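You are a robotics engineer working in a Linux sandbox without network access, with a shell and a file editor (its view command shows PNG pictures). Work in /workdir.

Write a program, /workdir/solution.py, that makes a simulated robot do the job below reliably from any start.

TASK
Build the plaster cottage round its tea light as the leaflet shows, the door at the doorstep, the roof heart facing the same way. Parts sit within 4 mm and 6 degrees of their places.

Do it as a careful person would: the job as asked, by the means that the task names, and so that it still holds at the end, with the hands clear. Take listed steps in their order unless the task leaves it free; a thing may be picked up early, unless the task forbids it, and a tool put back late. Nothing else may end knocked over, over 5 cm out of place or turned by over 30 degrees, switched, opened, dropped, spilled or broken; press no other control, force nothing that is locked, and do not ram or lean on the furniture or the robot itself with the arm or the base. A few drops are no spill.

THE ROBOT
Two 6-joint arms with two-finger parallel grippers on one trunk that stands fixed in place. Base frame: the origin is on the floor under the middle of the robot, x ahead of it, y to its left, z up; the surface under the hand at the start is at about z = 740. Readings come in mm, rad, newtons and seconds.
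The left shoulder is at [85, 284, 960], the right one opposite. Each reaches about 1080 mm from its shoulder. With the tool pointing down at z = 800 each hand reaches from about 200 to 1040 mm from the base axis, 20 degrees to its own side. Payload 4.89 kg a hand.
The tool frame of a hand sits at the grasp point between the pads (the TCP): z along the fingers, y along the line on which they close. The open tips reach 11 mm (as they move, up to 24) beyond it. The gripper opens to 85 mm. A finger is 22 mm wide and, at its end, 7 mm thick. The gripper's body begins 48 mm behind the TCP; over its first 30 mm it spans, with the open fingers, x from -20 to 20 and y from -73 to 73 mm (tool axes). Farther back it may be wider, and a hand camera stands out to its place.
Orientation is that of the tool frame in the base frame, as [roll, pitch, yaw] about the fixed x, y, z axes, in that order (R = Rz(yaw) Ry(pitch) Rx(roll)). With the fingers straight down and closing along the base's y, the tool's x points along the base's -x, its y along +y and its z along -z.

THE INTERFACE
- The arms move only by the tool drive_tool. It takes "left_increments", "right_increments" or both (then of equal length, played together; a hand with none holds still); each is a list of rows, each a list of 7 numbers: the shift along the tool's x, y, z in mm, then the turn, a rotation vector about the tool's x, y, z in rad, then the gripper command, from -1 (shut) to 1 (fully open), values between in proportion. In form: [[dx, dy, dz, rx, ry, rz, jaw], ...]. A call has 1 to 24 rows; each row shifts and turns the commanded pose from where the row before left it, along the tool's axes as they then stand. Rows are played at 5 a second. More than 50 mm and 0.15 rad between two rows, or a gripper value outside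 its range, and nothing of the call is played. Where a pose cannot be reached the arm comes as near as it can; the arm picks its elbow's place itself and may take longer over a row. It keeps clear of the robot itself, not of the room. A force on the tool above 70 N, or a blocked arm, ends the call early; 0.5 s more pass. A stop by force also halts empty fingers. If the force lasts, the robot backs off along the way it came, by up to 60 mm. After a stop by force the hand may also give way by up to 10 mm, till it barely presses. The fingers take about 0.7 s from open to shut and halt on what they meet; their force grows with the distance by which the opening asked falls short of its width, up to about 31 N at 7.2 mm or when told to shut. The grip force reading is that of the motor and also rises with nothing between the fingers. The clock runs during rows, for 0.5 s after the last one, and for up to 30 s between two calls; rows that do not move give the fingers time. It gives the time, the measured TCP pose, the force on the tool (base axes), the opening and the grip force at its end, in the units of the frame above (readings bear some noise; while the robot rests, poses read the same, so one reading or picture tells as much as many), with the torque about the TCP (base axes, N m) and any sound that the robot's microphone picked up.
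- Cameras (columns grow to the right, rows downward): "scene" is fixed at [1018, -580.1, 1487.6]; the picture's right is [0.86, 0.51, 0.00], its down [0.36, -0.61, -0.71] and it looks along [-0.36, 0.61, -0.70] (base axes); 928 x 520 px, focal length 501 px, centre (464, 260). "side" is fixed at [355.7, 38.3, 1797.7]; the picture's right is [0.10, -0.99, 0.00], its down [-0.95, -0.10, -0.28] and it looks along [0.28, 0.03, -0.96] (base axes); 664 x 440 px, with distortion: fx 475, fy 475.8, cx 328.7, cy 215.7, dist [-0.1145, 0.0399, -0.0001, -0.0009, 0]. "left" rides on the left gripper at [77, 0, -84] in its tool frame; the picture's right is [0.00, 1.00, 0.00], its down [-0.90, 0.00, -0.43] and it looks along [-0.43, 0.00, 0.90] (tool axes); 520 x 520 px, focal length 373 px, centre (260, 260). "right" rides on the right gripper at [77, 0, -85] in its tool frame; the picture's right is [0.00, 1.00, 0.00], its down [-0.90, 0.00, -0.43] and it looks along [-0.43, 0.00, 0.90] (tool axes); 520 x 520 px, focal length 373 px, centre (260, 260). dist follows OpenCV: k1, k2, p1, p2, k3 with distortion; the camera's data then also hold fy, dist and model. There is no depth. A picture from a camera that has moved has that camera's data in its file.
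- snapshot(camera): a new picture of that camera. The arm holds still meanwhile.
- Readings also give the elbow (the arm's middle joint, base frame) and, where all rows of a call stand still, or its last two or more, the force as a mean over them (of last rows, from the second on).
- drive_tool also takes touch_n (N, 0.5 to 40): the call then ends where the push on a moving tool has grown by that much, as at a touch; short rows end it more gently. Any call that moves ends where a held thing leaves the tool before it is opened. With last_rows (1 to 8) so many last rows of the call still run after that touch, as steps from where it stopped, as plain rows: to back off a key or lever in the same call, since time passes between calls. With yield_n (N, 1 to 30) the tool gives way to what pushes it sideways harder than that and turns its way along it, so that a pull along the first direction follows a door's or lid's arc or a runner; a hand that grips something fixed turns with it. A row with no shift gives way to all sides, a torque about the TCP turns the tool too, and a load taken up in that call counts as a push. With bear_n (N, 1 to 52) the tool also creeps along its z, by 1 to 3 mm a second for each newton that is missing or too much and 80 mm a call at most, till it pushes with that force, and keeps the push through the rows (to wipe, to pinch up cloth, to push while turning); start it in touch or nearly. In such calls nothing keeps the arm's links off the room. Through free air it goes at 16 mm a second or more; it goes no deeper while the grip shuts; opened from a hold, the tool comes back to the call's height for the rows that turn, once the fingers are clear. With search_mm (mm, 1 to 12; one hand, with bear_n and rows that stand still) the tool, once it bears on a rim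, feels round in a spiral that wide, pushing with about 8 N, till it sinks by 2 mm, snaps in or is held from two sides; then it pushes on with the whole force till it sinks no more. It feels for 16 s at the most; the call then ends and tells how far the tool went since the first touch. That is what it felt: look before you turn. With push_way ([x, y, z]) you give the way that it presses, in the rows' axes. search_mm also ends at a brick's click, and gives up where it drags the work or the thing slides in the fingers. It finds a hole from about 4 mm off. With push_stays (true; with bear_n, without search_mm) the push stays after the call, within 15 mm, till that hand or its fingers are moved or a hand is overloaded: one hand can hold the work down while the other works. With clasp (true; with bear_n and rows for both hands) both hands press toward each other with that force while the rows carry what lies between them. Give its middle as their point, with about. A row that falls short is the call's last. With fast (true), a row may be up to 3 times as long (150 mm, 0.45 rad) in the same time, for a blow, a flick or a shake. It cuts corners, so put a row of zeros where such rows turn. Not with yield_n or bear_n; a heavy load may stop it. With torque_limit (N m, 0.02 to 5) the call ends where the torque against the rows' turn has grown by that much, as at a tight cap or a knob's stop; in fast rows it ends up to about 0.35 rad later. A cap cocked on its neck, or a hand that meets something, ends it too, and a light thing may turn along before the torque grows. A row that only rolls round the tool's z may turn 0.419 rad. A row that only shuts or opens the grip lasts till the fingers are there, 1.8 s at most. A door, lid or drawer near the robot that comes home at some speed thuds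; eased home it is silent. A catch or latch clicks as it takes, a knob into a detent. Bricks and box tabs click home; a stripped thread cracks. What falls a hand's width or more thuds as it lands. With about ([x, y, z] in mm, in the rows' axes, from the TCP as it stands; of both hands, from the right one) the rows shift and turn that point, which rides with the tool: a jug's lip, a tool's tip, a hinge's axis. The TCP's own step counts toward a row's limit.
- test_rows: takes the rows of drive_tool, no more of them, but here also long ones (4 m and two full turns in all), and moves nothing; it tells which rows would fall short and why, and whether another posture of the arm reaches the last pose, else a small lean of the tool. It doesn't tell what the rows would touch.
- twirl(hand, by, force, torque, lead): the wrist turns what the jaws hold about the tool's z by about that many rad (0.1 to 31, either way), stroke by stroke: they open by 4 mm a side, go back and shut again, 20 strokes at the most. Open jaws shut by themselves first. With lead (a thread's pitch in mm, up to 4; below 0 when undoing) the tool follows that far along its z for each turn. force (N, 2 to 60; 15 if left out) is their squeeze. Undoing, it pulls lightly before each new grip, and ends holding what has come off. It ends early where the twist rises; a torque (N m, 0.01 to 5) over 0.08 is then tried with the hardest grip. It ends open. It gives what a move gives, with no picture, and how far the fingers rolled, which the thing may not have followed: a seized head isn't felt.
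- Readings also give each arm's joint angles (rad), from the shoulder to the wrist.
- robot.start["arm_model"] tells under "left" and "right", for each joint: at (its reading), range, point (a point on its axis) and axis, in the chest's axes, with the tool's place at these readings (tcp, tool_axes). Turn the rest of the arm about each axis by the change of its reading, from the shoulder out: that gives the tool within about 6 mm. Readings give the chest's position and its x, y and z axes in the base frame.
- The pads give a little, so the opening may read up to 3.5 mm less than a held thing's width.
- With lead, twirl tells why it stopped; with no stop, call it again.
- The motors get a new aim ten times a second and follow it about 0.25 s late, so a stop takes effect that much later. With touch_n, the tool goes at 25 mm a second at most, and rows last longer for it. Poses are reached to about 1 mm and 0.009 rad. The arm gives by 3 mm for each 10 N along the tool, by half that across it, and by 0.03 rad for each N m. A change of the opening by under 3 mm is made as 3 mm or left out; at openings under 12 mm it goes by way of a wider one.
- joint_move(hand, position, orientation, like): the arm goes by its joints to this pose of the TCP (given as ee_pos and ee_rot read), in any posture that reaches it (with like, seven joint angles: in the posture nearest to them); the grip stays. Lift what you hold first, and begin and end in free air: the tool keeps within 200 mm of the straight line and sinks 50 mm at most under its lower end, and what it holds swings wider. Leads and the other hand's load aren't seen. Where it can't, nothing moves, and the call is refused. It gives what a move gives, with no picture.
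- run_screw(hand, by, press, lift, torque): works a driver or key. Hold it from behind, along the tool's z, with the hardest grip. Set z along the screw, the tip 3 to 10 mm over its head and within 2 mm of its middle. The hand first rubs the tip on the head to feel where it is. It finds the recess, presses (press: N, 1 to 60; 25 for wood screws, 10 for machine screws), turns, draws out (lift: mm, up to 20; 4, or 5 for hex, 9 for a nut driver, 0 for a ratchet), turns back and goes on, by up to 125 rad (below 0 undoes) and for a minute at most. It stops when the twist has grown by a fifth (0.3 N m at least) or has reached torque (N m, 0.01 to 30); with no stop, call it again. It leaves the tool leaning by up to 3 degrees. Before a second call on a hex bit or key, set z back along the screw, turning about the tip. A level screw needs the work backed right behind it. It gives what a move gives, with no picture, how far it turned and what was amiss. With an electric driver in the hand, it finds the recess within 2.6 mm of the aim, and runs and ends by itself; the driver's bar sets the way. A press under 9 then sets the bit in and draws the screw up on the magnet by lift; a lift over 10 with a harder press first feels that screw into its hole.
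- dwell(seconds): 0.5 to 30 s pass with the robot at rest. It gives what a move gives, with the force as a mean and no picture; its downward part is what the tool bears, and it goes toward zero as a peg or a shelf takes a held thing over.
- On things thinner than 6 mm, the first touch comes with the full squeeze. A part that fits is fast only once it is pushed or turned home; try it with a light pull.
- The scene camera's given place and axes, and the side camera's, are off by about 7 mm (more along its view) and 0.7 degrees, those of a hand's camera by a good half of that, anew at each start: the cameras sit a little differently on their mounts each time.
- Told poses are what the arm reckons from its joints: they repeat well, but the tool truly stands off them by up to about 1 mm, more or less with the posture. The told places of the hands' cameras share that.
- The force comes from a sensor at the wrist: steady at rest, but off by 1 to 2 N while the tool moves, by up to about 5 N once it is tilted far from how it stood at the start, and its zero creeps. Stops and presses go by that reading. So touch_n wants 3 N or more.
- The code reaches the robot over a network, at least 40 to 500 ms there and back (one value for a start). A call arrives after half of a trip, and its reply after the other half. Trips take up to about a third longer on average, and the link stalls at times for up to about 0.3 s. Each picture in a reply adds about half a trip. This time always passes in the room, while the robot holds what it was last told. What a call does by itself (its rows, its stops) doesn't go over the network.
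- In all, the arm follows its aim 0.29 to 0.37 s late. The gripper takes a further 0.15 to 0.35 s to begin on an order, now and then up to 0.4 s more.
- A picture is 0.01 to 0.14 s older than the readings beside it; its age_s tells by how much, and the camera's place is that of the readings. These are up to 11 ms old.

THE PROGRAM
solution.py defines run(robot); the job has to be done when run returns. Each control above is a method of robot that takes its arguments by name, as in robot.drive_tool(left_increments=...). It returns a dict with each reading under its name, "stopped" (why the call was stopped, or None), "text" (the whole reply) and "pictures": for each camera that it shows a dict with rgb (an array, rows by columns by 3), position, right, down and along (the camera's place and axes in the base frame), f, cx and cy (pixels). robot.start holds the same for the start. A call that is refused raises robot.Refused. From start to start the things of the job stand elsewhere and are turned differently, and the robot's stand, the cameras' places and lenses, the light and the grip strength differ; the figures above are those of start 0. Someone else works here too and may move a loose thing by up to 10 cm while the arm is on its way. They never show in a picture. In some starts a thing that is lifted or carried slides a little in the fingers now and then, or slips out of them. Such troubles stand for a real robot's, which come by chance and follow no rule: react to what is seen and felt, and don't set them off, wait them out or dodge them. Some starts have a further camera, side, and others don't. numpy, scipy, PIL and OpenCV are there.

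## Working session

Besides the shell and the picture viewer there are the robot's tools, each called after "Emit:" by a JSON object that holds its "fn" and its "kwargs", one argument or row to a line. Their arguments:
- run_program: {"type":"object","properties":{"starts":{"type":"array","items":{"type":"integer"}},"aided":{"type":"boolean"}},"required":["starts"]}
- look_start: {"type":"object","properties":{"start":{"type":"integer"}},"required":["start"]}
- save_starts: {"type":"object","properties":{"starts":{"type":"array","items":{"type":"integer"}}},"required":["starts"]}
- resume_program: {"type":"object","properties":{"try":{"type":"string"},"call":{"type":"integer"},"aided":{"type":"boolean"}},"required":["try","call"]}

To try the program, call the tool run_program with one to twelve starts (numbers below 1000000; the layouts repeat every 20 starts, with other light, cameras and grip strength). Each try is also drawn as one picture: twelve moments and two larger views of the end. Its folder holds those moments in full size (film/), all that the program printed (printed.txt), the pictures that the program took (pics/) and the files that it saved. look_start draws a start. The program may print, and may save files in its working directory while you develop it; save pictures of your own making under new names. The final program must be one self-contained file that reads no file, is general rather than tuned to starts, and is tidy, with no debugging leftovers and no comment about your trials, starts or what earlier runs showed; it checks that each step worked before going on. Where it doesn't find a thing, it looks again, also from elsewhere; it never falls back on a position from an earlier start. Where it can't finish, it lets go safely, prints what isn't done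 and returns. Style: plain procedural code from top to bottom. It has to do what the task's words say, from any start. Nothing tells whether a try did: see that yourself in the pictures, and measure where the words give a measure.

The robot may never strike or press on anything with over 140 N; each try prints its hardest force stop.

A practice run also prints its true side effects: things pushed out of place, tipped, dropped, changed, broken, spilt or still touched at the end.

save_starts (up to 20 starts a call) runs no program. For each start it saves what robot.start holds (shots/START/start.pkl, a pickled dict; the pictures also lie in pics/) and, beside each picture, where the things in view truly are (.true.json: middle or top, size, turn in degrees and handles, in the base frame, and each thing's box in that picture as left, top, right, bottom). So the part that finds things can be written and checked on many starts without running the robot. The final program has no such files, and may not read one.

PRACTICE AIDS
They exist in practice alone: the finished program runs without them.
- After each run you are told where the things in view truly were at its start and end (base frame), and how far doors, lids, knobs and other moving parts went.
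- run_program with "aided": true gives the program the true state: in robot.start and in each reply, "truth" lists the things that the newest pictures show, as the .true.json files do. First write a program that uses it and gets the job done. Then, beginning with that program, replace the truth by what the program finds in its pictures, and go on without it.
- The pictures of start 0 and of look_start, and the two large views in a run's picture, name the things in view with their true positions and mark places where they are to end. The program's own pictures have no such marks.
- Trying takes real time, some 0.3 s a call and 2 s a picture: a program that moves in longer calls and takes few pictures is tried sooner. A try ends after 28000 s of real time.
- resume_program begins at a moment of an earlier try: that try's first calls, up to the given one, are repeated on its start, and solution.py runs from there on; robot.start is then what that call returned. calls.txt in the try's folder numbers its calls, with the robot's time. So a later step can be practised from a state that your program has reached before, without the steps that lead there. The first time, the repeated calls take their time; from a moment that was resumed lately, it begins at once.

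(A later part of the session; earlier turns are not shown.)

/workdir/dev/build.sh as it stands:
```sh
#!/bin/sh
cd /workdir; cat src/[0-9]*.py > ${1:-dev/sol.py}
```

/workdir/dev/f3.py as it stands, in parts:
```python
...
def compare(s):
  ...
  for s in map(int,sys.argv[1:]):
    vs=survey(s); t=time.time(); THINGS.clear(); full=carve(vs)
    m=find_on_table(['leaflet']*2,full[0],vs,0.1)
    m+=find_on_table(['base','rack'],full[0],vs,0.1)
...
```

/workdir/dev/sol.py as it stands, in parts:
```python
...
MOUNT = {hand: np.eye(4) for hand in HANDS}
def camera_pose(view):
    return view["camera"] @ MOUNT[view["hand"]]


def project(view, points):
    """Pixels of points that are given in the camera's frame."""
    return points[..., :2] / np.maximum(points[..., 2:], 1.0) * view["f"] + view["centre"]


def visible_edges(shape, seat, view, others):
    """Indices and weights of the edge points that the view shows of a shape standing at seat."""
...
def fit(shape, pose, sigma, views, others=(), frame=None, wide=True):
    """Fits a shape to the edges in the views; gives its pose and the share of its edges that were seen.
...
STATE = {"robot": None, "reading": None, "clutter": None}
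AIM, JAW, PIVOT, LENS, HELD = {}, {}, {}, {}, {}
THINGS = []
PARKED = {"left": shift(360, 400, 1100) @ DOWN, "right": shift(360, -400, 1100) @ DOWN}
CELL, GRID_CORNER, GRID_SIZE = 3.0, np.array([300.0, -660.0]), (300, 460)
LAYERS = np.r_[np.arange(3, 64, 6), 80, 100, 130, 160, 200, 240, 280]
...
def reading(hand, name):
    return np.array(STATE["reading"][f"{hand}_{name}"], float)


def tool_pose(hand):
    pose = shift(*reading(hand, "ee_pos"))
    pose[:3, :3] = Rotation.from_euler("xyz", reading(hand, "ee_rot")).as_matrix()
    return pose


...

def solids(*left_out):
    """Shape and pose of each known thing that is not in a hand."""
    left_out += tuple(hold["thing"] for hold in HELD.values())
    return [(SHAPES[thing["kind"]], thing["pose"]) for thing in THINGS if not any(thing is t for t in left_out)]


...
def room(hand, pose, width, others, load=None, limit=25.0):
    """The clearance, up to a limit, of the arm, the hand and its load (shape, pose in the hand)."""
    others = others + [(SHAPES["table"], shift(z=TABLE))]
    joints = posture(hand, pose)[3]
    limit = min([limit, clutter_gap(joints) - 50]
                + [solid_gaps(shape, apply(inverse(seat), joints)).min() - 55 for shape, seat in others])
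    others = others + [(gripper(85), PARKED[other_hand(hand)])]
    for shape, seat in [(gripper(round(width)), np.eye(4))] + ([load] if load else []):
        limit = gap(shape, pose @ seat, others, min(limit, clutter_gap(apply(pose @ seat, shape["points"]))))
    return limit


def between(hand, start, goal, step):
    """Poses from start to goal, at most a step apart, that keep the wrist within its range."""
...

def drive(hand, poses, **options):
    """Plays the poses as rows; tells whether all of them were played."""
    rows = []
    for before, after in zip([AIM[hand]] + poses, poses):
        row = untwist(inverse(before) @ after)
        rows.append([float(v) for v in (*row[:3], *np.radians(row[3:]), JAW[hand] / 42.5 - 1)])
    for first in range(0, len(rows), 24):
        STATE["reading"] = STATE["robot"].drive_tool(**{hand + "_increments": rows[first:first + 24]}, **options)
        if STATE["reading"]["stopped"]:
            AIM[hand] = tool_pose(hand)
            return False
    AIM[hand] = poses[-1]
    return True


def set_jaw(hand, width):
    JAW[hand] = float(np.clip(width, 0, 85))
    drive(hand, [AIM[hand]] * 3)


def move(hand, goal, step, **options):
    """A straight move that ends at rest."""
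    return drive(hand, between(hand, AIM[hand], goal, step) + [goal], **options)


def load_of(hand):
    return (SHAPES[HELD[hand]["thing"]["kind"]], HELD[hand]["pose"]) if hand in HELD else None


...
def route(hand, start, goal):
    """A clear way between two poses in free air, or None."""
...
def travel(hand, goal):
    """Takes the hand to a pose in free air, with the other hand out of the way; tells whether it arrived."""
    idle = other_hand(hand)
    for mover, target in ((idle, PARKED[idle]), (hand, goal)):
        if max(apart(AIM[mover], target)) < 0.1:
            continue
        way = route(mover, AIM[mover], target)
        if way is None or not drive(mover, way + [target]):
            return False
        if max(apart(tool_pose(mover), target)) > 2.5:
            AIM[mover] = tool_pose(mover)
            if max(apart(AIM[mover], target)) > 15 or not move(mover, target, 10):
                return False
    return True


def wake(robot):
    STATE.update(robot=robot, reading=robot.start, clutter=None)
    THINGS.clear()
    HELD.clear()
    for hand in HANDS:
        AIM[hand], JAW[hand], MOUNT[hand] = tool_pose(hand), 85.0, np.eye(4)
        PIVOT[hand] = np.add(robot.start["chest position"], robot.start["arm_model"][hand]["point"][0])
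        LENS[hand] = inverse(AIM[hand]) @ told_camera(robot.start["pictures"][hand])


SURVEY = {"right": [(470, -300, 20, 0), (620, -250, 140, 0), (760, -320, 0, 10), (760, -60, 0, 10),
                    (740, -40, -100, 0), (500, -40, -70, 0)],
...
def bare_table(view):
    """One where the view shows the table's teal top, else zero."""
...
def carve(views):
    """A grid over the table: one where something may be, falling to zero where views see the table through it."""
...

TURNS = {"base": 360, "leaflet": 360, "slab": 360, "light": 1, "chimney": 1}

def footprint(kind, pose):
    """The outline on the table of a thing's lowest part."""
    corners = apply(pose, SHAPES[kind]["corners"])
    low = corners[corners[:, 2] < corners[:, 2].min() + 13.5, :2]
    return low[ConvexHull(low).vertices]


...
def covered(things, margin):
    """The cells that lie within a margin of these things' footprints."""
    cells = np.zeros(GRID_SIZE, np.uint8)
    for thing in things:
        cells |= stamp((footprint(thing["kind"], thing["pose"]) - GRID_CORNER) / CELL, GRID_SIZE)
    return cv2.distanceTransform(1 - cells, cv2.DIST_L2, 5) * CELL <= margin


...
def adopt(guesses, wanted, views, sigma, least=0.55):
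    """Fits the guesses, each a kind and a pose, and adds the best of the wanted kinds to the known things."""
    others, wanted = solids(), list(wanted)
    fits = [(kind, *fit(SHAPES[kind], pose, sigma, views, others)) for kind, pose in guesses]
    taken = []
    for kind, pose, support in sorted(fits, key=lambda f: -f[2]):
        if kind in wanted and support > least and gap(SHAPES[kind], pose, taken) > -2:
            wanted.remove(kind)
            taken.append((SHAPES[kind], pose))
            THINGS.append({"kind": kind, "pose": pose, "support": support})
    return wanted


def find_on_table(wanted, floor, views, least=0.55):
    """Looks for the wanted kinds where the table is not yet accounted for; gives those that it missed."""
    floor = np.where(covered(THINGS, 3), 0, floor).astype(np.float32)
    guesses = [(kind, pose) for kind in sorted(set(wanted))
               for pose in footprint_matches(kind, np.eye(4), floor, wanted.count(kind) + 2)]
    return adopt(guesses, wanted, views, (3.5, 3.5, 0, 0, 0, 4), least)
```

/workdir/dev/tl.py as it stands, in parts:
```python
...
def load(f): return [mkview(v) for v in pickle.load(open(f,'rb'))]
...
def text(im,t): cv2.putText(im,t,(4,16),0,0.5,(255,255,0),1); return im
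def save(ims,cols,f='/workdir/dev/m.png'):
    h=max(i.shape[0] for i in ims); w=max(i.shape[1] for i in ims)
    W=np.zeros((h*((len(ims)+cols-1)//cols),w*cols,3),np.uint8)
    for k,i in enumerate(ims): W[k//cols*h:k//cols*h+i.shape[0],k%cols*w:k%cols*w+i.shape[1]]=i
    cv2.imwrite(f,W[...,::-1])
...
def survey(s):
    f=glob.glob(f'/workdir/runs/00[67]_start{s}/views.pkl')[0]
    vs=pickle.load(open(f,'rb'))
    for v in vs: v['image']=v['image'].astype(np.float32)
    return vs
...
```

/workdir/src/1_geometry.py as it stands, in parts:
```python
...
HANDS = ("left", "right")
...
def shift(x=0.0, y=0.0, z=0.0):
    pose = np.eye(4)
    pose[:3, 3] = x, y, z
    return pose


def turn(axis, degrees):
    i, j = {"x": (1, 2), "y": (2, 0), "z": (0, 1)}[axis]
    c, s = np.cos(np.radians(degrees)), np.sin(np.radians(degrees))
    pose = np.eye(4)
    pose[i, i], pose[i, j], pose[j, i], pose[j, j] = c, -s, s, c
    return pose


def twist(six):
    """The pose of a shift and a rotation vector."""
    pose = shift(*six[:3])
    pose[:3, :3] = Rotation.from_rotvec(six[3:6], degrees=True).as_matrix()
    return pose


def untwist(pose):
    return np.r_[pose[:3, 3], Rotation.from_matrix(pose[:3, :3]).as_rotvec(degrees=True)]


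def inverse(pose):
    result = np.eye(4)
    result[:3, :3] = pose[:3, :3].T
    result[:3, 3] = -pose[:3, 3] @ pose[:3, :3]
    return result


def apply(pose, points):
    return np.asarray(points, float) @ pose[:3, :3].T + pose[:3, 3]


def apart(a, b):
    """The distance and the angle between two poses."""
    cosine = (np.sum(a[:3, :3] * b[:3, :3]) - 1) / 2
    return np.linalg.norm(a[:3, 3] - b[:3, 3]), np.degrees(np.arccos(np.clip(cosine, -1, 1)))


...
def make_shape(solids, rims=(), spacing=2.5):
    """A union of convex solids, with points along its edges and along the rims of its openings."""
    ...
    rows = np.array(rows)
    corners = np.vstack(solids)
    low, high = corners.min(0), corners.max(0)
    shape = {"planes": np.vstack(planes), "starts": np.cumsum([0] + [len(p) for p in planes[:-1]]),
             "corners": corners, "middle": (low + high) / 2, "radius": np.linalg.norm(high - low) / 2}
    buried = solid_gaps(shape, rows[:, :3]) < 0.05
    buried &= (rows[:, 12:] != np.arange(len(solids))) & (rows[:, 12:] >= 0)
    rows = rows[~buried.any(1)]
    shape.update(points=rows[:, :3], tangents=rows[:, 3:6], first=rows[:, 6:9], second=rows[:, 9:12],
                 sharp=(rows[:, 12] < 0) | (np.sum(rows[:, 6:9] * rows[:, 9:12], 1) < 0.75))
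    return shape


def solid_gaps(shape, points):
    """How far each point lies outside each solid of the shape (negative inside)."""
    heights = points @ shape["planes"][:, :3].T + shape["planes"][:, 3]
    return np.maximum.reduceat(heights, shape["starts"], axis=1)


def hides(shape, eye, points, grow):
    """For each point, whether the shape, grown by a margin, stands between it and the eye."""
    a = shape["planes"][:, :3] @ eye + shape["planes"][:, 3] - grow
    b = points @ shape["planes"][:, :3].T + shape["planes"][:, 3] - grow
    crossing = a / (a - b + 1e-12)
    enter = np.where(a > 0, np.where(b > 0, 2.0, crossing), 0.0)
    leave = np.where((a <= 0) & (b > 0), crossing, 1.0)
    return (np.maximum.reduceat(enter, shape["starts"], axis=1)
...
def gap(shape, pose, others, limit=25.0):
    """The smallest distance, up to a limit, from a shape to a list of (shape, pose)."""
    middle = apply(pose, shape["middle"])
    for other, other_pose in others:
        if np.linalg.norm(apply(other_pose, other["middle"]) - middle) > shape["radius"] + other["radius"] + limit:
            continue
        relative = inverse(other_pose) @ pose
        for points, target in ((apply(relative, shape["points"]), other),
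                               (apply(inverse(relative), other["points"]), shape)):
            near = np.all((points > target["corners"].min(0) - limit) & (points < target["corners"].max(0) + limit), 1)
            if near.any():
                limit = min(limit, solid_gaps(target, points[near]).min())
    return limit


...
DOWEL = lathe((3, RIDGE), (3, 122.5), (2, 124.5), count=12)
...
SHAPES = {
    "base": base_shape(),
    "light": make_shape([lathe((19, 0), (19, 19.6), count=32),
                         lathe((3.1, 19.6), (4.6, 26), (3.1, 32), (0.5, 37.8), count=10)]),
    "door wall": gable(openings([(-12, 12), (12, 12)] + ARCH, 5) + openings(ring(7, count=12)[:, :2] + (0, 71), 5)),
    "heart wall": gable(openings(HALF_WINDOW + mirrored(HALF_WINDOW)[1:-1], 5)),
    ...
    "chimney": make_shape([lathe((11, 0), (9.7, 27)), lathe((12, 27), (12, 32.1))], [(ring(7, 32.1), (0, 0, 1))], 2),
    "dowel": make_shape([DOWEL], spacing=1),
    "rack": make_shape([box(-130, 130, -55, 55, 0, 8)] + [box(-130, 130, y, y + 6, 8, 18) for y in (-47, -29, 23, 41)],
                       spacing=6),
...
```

```bash
cd /workdir && python3 - <<'EOF'
s=open('src/1_geometry.py').read()
s=s.replace('''    shape.update(points=rows[:, :3], tangents=rows[:, 3:6], first=rows[:, 6:9], second=rows[:, 9:12],
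                 sharp=(rows[:, 12] < 0) | (np.sum(rows[:, 6:9] * rows[:, 9:12], 1) < 0.75))
    return shape
''','''    shape.update(points=rows[:, :3], tangents=rows[:, 3:6], first=rows[:, 6:9], second=rows[:, 9:12],
                 sharp=(rows[:, 12] < 0) | (np.sum(rows[:, 6:9] * rows[:, 9:12], 1) < 0.75),
                 probes=np.vstack([rows[:, :3], corners]))
    return shape


def joined(pieces):
    """One shape for fitting, made of a list of (shape, pose)."""
    counts = np.cumsum([0] + [len(shape["planes"]) for shape, _ in pieces])
    whole = {"planes": np.vstack([shape["planes"] @ inverse(pose) for shape, pose in pieces]),
             "starts": np.concatenate([shape["starts"] + count for (shape, _), count in zip(pieces, counts)]),
             "points": np.vstack([apply(pose, shape["points"]) for shape, pose in pieces]),
             "sharp": np.concatenate([shape["sharp"] for shape, _ in pieces])}
    for name in ("tangents", "first", "second"):
        whole[name] = np.vstack([shape[name] @ pose[:3, :3].T for shape, pose in pieces])
    whole["middle"] = whole["points"].mean(0)
    return whole
''')
s=s.replace('''((apply(relative, shape["points"]), other),
                               (apply(inverse(relative), other["points"]), shape))''','''((apply(relative, shape["probes"]), other),
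                               (apply(inverse(relative), other["probes"]), shape))''')
s=s.replace('''    "dowel": make_shape([DOWEL], spacing=1),\n''','')
open('src/1_geometry.py','w').write(s)

s=open('src/3_arm.py').read()
s=s.replace('AIM, JAW, PIVOT, LENS, HELD = {}, {}, {}, {}, {}','JAW, PIVOT, LENS, HELD = {}, {}, {}, {}')
a=s.index('def drive('); b=s.index('def load_of')
s=s[:a]+'''def drive(hand, poses, **options):
    """Plays the way from where the tool is along the poses; tells whether all of it was played."""
    rows = []
    for before, after in zip([tool_pose(hand)] + poses, poses):
        row = untwist(inverse(before) @ after)
        rows.append([float(v) for v in (*row[:3], *np.radians(row[3:]), JAW[hand] / 42.5 - 1)])
    for first in range(0, len(rows), 24):
        STATE["reading"] = STATE["robot"].drive_tool(**{hand + "_increments": rows[first:first + 24]}, **options)
        if STATE["reading"]["stopped"]:
            note("stopped", hand, STATE["reading"]["stopped"], tool_pose(hand)[:3, 3], reading(hand, "force"))  #DEV
            return False
    return True


def set_jaw(hand, width):
    JAW[hand] = float(np.clip(width, 0, 85))
    drive(hand, [tool_pose(hand)] * 3)


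def move(hand, goal, step, **options):
    """A straight move that ends at rest."""
    return drive(hand, between(hand, tool_pose(hand), goal, step) + [goal], **options)


'''+s[b:]
a=s.index('    for mover, target in'); b=s.index('def wake')
s=s[:a]+'''    for mover, target in ((idle, PARKED[idle]), (hand, goal)):
        for _ in range(2):
            if max(apart(tool_pose(mover), target)) > 3:
                way = route(mover, tool_pose(mover), target)
                if way is None or not drive(mover, way + [target]):
                    note("no way" if way is None else "way stopped", mover, target[:3, 3])  #DEV
                    return False
    return max(apart(tool_pose(hand), goal)) < 4


'''+s[b:]
s=s.replace('AIM[hand], JAW[hand], MOUNT[hand] = tool_pose(hand), 85.0, np.eye(4)','JAW[hand], MOUNT[hand] = 85.0, np.eye(4)').replace('inverse(AIM[hand]) @ told','inverse(tool_pose(hand)) @ told')
s=s[:s.index('SURVEY = {')]
s=s.replace('''apply(pose @ seat, shape["points"])''','''apply(pose @ seat, shape["probes"])''')
s=s.replace('''def solids(*left_out):''','''def known(kind):
    return next((thing for thing in THINGS if thing["kind"] == kind), None)


def solids(*left_out):''')
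open('src/3_arm.py','w').write(s)

s=open('src/4_find.py').read()
s=s.replace('''    return cv2.distanceTransform(1 - cells, cv2.DIST_L2, 5) * CELL <= margin''','''    return cv2.distanceTransform(1 - cells, cv2.DIST_L2, 5) <= margin / CELL''')
s=s.replace('''        if kind in wanted and support > least and gap(SHAPES[kind], pose, taken) > -2:
''','''        middle = apply(pose, SHAPES[kind]["middle"])
        clash = any(solid_gaps(shape, apply(inverse(seat), [middle])).min() < 1 for shape, seat in taken)
        if kind in wanted and support > least and not clash and gap(SHAPES[kind], pose, taken) > -2.5:
''')
s+='''

def find_in_rack(wanted, views):
    """Looks for the wanted walls in the rack's slots; gives those that it missed."""
    slots = [known("rack")["pose"] @ slot for slot in SLOTS] if known("rack") else []
    return adopt([(kind, slot) for kind in sorted(set(wanted)) for slot in slots], wanted, views, (3, 3, 0, 0, 0, 2))


def map_clutter(full):
    """Notes, layer by layer, how far each cell is from whatever the known things do not account for."""
    free = full[0] < 0.6
    beyond_edge = np.maximum.accumulate(free, axis=0) | ~free.any(0)
    unknown = ndimage.binary_opening(~free & beyond_edge & ~covered(THINGS, 15), np.ones((5, 5)))
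    columns = np.logical_and.accumulate((full >= 0.6) & unknown, axis=0)
    STATE["clutter"] = np.minimum(
        [cv2.distanceTransform(np.uint8(~layer), cv2.DIST_L2, 5) for layer in columns], 200) * CELL


def calibrate(hand, views):
    """Works out how the camera sits on this hand from its views of the cottage base."""
    base, shape, sightings = known("base"), SHAPES["base"], []
    for view in views:
        if view["hand"] == hand and len(visible_edges(shape, base["pose"], view, solids(base))[0]) > 150:
            pose, support = fit(shape, base["pose"], (5, 5, 3, 0.6, 0.6, 1.5), [view], solids(base))
            pose, support = fit(shape, pose, (3, 3, 3, 2, 2, 2), [view], solids(base), wide=False)
            points = shape["points"][visible_edges(shape, pose, view, solids(base))[0][::8]]
            if support > 0.65:
                sightings.append((view, points, project(view, apply(inverse(camera_pose(view)) @ pose, points))))

    def misfit(values):
        seat = base["pose"] @ shift(*values[6:8]) @ turn("z", values[8])
        errors = [(project(view, apply(inverse(view["camera"] @ twist(values)) @ seat, points)) - pixels).ravel()
                  for view, points, pixels in sightings]
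        return np.concatenate(errors + [values / (4, 4, 4, 0.4, 0.4, 0.4, 20, 20, 5)])

    result = least_squares(misfit, np.zeros(9), loss="soft_l1")
    note("calibrate", hand, len(sightings), result.x, np.std(result.fun))  #DEV
    MOUNT[hand] = twist(result.x)
    base["pose"] = base["pose"] @ shift(*result.x[6:8]) @ turn("z", result.x[8])
    return len(sightings)
'''
s=s.replace('''TURNS = {''','''SLOTS = [shift(x, y, 8) for x in (-66, 66) for y in (-35, 35)]
TURNS = {''')
open('src/4_find.py','w').write(s)
open('dev/build.sh','w').write('''#!/bin/sh
cd /workdir; cat src/[0-9]*.py dev/note.py > ${1:-dev/sol.py}
''')
open('dev/note.py','w').write('''

QUIET = False
def note(*a):
    if not QUIET: print(*[np.round(x, 2) if isinstance(x, (np.ndarray, float, np.floating)) else x for x in a])
''')
s=open('dev/f3.py').read()
s=s[:s.index("    m=find_on_table")]+'''    for h in HANDS: MOUNT[h]=np.eye(4)
    full=carve(vs)
    find_on_table(['leaflet']*2,full[0],vs,0.3)
    find_on_table(['base'],full[0],vs,0.3)
    for h in HANDS: calibrate(h,vs)
    THINGS.clear(); full=carve(vs)
    m=find_on_table(['leaflet']*2,full[0],vs,0.3)
    m+=find_on_table(['base','rack'],full[0],vs)
    m+=find_in_rack(['door wall','heart wall','side wall','side wall'],vs)
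    m+=find_on_table(['slab','slab','mould','mould','beam','light','heart','chimney'],full[0],vs)
    map_clutter(full)
    pickle.dump((THINGS,sol.STATE['clutter'],dict(MOUNT)),open(f'/workdir/dev/found{s}.pkl','wb'))
    print(s,round(time.time()-t,1),m,compare(s))
'''
s=s.replace("t=time.time(); THINGS.clear(); full=carve(vs)","t=time.time(); THINGS.clear()")
open('dev/f3.py','w').write(s)
EOF
sh dev/build.sh && python3 dev/f3.py 0 2 6 9
```

```text
calibrate left 5 [ 0.72  2.97  4.93  0.55 -0.01  0.27 -1.72  2.33 -0.12] 0.21
calibrate right 5 [-2.35 -0.23 -0.13  0.33 -0.25  0.1  -1.37  0.55 -0.01] 0.17
0 14.9 [] leaflet?(1035,65) 0.79, leaflet?(1033,-624) 0.70, base 1/0 0.94, rack 1/0 0.77, side wall 0/0 0.96, side wall 1/0 0.96, heart wall 0/0 0.93, door wall 0/0 0.93, light 2/-0 0.96, slab 1/-0 0.93, heart 1/-0 0.92, chimney 2/0 0.88, mould 1/0 0.88, slab 1/-0 0.87, mould 1/-0 0.87, beam 1/0 0.87
calibrate left 5 [-5.01  0.52 -2.33 -0.19  0.04  0.11  5.9  -0.65  0.27] 0.15
calibrate right 4 [-0.51  1.84  3.98 -0.45  0.03  0.    0.5   1.49 -0.16] 0.17
2 13.7 [] leaflet?(976,76) 0.83, leaflet?(985,-624) 0.74, base 1/0 0.97, rack 1/0 0.81, door wall 0/0 0.94, heart wall 1/0 0.93, side wall 1/0 0.92, side wall 1/0 0.90, light 1/-0 0.95, heart 1/-1 0.93, beam 1/-0 0.92, mould 2/-0 0.92, mould 1/-0 0.91, slab 1/0 0.91, slab 1/-0 0.90, chimney 1/0 0.89
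calibrate left 6 [ 1.65  0.79 11.4   0.3   0.2   0.26 -2.96 -6.82 -0.22] 0.21
calibrate right 1 [ 0.    3.2  -7.02  0.51  0.1   0.07  0.21 -0.07 -0.08] 0.22
6 15.0 [] leaflet?(1063,219) 0.90, leaflet?(1086,-524) 0.88, base 1/-0 0.95, rack 1/0 0.75, side wall 1/0 0.94, side wall 1/0 0.93, door wall 1/0 0.92, heart wall 1/0 0.90, light 1/0 0.96, heart 2/-2 0.92, slab 1/-0 0.92, mould 2/0 0.91, beam 1/-0 0.90, chimney 2/0 0.89, slab 1/0 0.88, mould 1/-0 0.85
calibrate left 5 [ 0.32  2.72  4.38  0.24  0.1   0.37  1.12 -1.17 -0.18] 0.17
calibrate right 4 [ 0.27 -2.41 -1.12 -0.02 -0.08 -0.08 -2.41 -1.08 -0.08] 0.18
9 13.6 [] leaflet?(986,-621) 0.78, leaflet?(986,96) 0.77, base 3/0 0.89, rack 2/-0 0.71, side wall 1/0 0.90, side wall 1/-0 0.89, door wall 1/-0 0.89, heart wall 1/-0 0.89, heart 3/1 0.95, mould 102/-0 0.95, mould 2/0 0.95, slab 2/1 0.94, light 3/0 0.93, beam 4/-0 0.91, slab 2/-0 0.91, chimney 1/0 0.82
```

```bash
cd /workdir && (OMP_NUM_THREADS=1 python3 dev/f3.py 1 3 4 5 7 8 10 11 > /tmp/a.txt & OMP_NUM_THREADS=1 python3 dev/f3.py 12 13 14 15 16 17 18 19 > /tmp/b.txt; wait); cat /tmp/a.txt /tmp/b.txt | grep -v calib | python3 -c "
import sys,re
for l in sys.stdin:
    head=l[:l.index(']')+1]; items=l[l.index(']')+1:].split(', ')
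    bad=[i.strip() for i in items if float(i.split()[-1])<0.8 or ('?' not in i and (int(i.split()[-2].split('/')[0])>3 or abs(int(i.split()[-2].split('/')[1]))>2))]
    print(head,len(items),bad)
"; cat /tmp/a.txt /tmp/b.txt | grep calib | awk '{printf "%s ", $3}'
cat > dev/f4.py <<'EOF'
from tl import *
ims=[]
for s in map(int,sys.argv[1:]):
    th,cl,m=pickle.load(open(f'/workdir/dev/found{s}.pkl','rb'))
    h=(cl==0).sum(0)
    a=cv2.applyColorMap((h*255/len(LAYERS)).astype(np.uint8),cv2.COLORMAP_TURBO)[...,::-1].copy()
    for t in th: cv2.polylines(a,[np.rint((footprint(t['kind'],t['pose'])-GRID_CORNER)/CELL)[:,::-1].astype(np.int32)],True,(255,255,255))
    ims.append(text(a[::-1,::-1].copy(),str(s)))
save(ims,4)
EOF
python3 dev/f4.py $(seq 0 19)
```

```text
1 14.1 [] 16 ['leaflet?(986,-625) 0.74', 'rack 1/-0 0.68']
3 13.4 [] 16 ['leaflet?(985,-623) 0.68', 'rack 1/0 0.71']
4 12.0 [] 16 ['leaflet?(985,-624) 0.76', 'rack 1/-0 0.73']
5 13.3 [] 16 ['leaflet?(1035,-572) 0.76', 'rack 1/0 0.76', 'mould 99/0 0.94']
7 14.0 [] 16 ['leaflet?(934,-574) 0.74', 'rack 1/-0 0.76']
8 16.1 [] 16 ['leaflet?(985,-623) 0.75', 'rack 2/-0 0.67']
10 15.3 [] 16 ['leaflet 2/0 0.75', 'rack 2/-0 0.72', 'mould 0/-0 0.79']
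11 14.3 ['mould'] 15 ['leaflet 3/-0 0.76', 'leaflet?(985,-521) 0.76', 'rack 1/0 0.63', 'beam 3/0 0.75', 'mould 0/0 0.73', 'slab 1/-0 0.67', 'light 3/-0 0.66', 'slab 1/-1 0.66', 'heart 1/-1 0.61', 'chimney 3/-0 0.57']
12 15.0 [] 16 ['leaflet?(1036,-627) 0.69', 'rack 2/-0 0.77', 'heart 4/1 0.95', 'mould 4/-0 0.95', 'mould 4/0 0.92']
13 13.1 [] 16 ['leaflet?(1085,-624) 0.72', 'rack 1/0 0.73']
14 13.0 ['mould'] 15 ['leaflet 0/0 0.77', 'leaflet?(882,-573) 0.76', 'rack 2/-0 0.79']
15 12.7 [] 16 ['leaflet?(884,-575) 0.68', 'rack 1/-0 0.62']
16 12.8 [] 16 ['rack 1/-0 0.74']
17 14.8 [] 16 ['leaflet?(963,216) 0.71', 'leaflet?(985,-573) 0.67', 'rack 1/0 0.75']
18 15.0 [] 16 ['leaflet?(935,-623) 0.79', 'leaflet 3/-1 0.76']
19 17.1 [] 16 ['leaflet?(984,77) 0.79', 'leaflet?(983,-623) 0.77', 'rack 2/-0 0.79']
5 4 5 5 5 5 6 4 4 4 5 4 4 4 6 1 6 4 5 5 5 4 6 5 5 4 5 4 5 4 5 4 
```

View /workdir/dev/m.png

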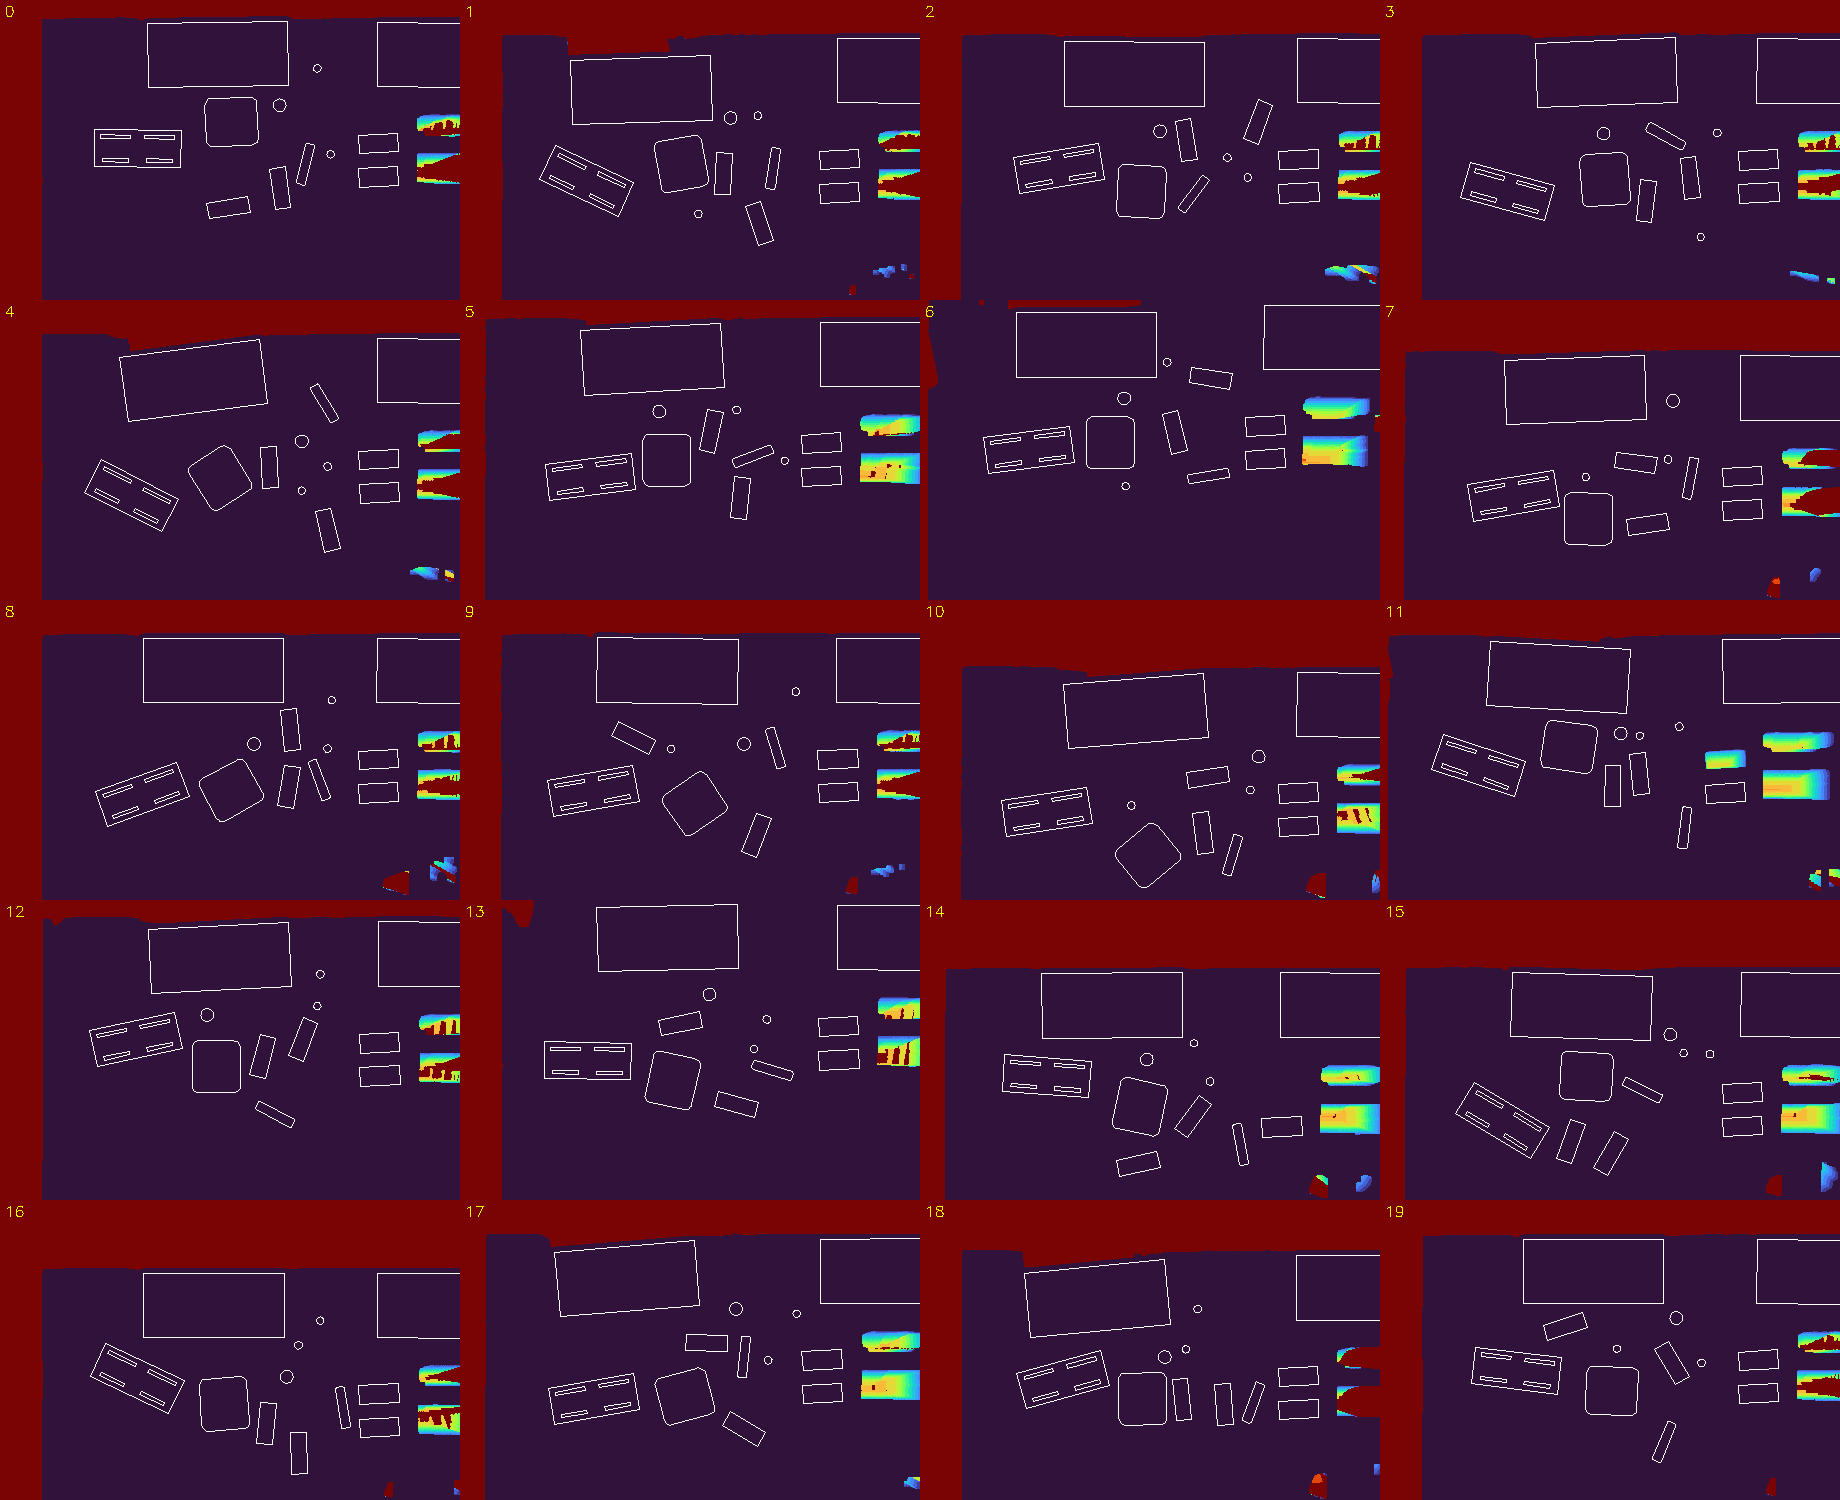

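```bash
cd /workdir && cat > dev/f5.py <<'EOF'
from tl import *
for s in (14,11,13,19,17,3):
    th,cl,m=pickle.load(open(f'/workdir/dev/found{s}.pkl','rb')); MOUNT.update(m)
    vs=survey(s); ms=[t for t in th if t['kind']=='mould']; pink=min(ms,key=lambda t:t['pose'][0,3])
    c=pink['pose'][:3,3]+(100,0,18)
    for v in vs[:6]:
        logs=np.log(cv2.GaussianBlur(v['image'],(0,0),0.8)+6); tint=logs[...,1:]-logs[...,:1]; br=logs.mean(2)
        teal=(tint.min(2)>0.2)&(br>3.9); ty=np.median(tint[teal],0)
        al,ac=(tint@w/(ty@ty) for w in (ty,ty[::-1]*(1,-1)))
        p=project(v,apply(inverse(camera_pose(v)),[c+(18,10,0),c+(-15,-40,0)]))
        if (p>0).all() and (p<519).all():
            j,i=p[0].astype(int); b=bare_table(v)>0
            print(s,ty.round(2),'mould',al[i,j].round(2),ac[i,j].round(2),(br[i,j]-np.median(br[teal])).round(2),v['image'][i,j],'table al',np.percentile(al[b],[1,99]).round(2),'ac',np.percentile(ac[b],[1,99]).round(2),'br',(np.percentile(br[b],[1,99])-np.median(br[teal])).round(2))
EOF
python3 dev/f5.py
```

```text
14 [0.42 0.47] mould 1.48 -0.19 0.22 [109. 192. 244.] table al [0.68 1.24] ac [-0.09  0.04] br [-0.48  0.21]
14 [0.41 0.46] mould 1.31 -0.08 0.29 [133. 224. 255.] table al [0.68 1.3 ] ac [-0.09  0.05] br [-0.62  0.31]
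14 [0.4  0.43] mould 1.41 -0.17 0.19 [113. 187. 228.] table al [0.59 1.19] ac [-0.05  0.07] br [-0.77  0.32]
14 [0.41 0.45] mould 1.47 -0.18 0.14 [108. 185. 230.] table al [0.62 1.14] ac [-0.04  0.06] br [-0.55  0.25]
11 [0.37 0.37] mould 1.58 -0.29 0.34 [ 78. 129. 160.] table al [0.68 1.18] ac [-0.05  0.05] br [-0.51  0.2 ]
11 [0.35 0.36] mould 1.59 -0.27 0.28 [ 85. 138. 170.] table al [0.69 1.22] ac [-0.05  0.05] br [-0.57  0.2 ]
11 [0.37 0.37] mould 1.5 -0.27 0.47 [ 88. 143. 175.] table al [0.63 1.18] ac [-0.05  0.07] br [-0.63  0.18]
11 [0.34 0.34] mould 1.63 -0.28 0.31 [ 87. 142. 173.] table al [0.59 1.21] ac [-0.04  0.09] br [-0.58  0.32]
11 [0.36 0.36] mould 1.61 -0.27 0.23 [ 77. 127. 155.] table al [0.66 1.15] ac [-0.04  0.07] br [-0.51  0.19]
13 [0.4  0.42] mould 0.33 0.0 -0.93 [38. 44. 44.] table al [0.68 1.13] ac [-0.03  0.05] br [-0.41  0.21]
13 [0.4  0.42] mould 1.51 -0.22 0.24 [ 90. 154. 192.] table al [0.68 1.14] ac [-0.04  0.07] br [-0.62  0.13]
13 [0.37 0.39] mould 1.6 -0.24 0.31 [103. 173. 216.] table al [0.64 1.17] ac [-0.04  0.06] br [-0.58  0.31]
13 [0.39 0.41] mould 1.52 -0.22 0.38 [123. 207. 255.] table al [0.68 1.14] ac [-0.04  0.04] br [-0.4   0.21]
19 [0.46 0.5 ] mould 1.45 -0.16 0.17 [ 83. 155. 195.] table al [0.68 1.15] ac [-0.05  0.05] br [-0.5   0.21]
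19 [0.46 0.51] mould 1.41 -0.19 0.37 [102. 182. 233.] table al [0.64 1.18] ac [-0.1   0.07] br [-0.59  0.17]
19 [0.43 0.47] mould 1.47 -0.18 0.23 [101. 180. 227.] table al [0.61 1.22] ac [-0.06  0.06] br [-0.66  0.34]
19 [0.44 0.49] mould 1.44 -0.18 0.31 [103. 180. 231.] table al [0.65 1.14] ac [-0.04  0.05] br [-0.49  0.25]
17 [0.44 0.48] mould 1.47 -0.2 0.26 [ 85. 152. 194.] table al [0.7  1.14] ac [-0.04  0.03] br [-0.49  0.23]
17 [0.45 0.49] mould 1.43 -0.19 0.4 [ 87. 155. 196.] table al [0.66 1.16] ac [-0.08  0.07] br [-0.64  0.19]
17 [0.42 0.45] mould 1.41 -0.16 0.12 [ 74. 128. 156.] table al [0.61 1.16] ac [-0.05  0.06] br [-0.66  0.33]
17 [0.42 0.46] mould 1.47 -0.19 0.21 [ 90. 157. 198.] table al [0.67 1.13] ac [-0.04  0.05] br [-0.51  0.21]
3 [0.32 0.31] mould 1.63 -0.31 0.19 [ 93. 147. 176.] table al [0.68 1.19] ac [-0.05  0.08] br [-0.48  0.21]
3 [0.33 0.31] mould 1.61 -0.33 0.39 [ 98. 154. 186.] table al [0.6  1.19] ac [-0.06  0.12] br [-0.58  0.15]
3 [0.3  0.28] mould 1.68 -0.33 0.22 [ 77. 119. 142.] table al [0.58 1.24] ac [-0.06  0.11] br [-0.61  0.36]
3 [0.31 0.3 ] mould 1.72 -0.34 0.23 [102. 159. 193.] table al [0.66 1.19] ac [-0.05  0.1 ] br [-0.52  0.23]
```

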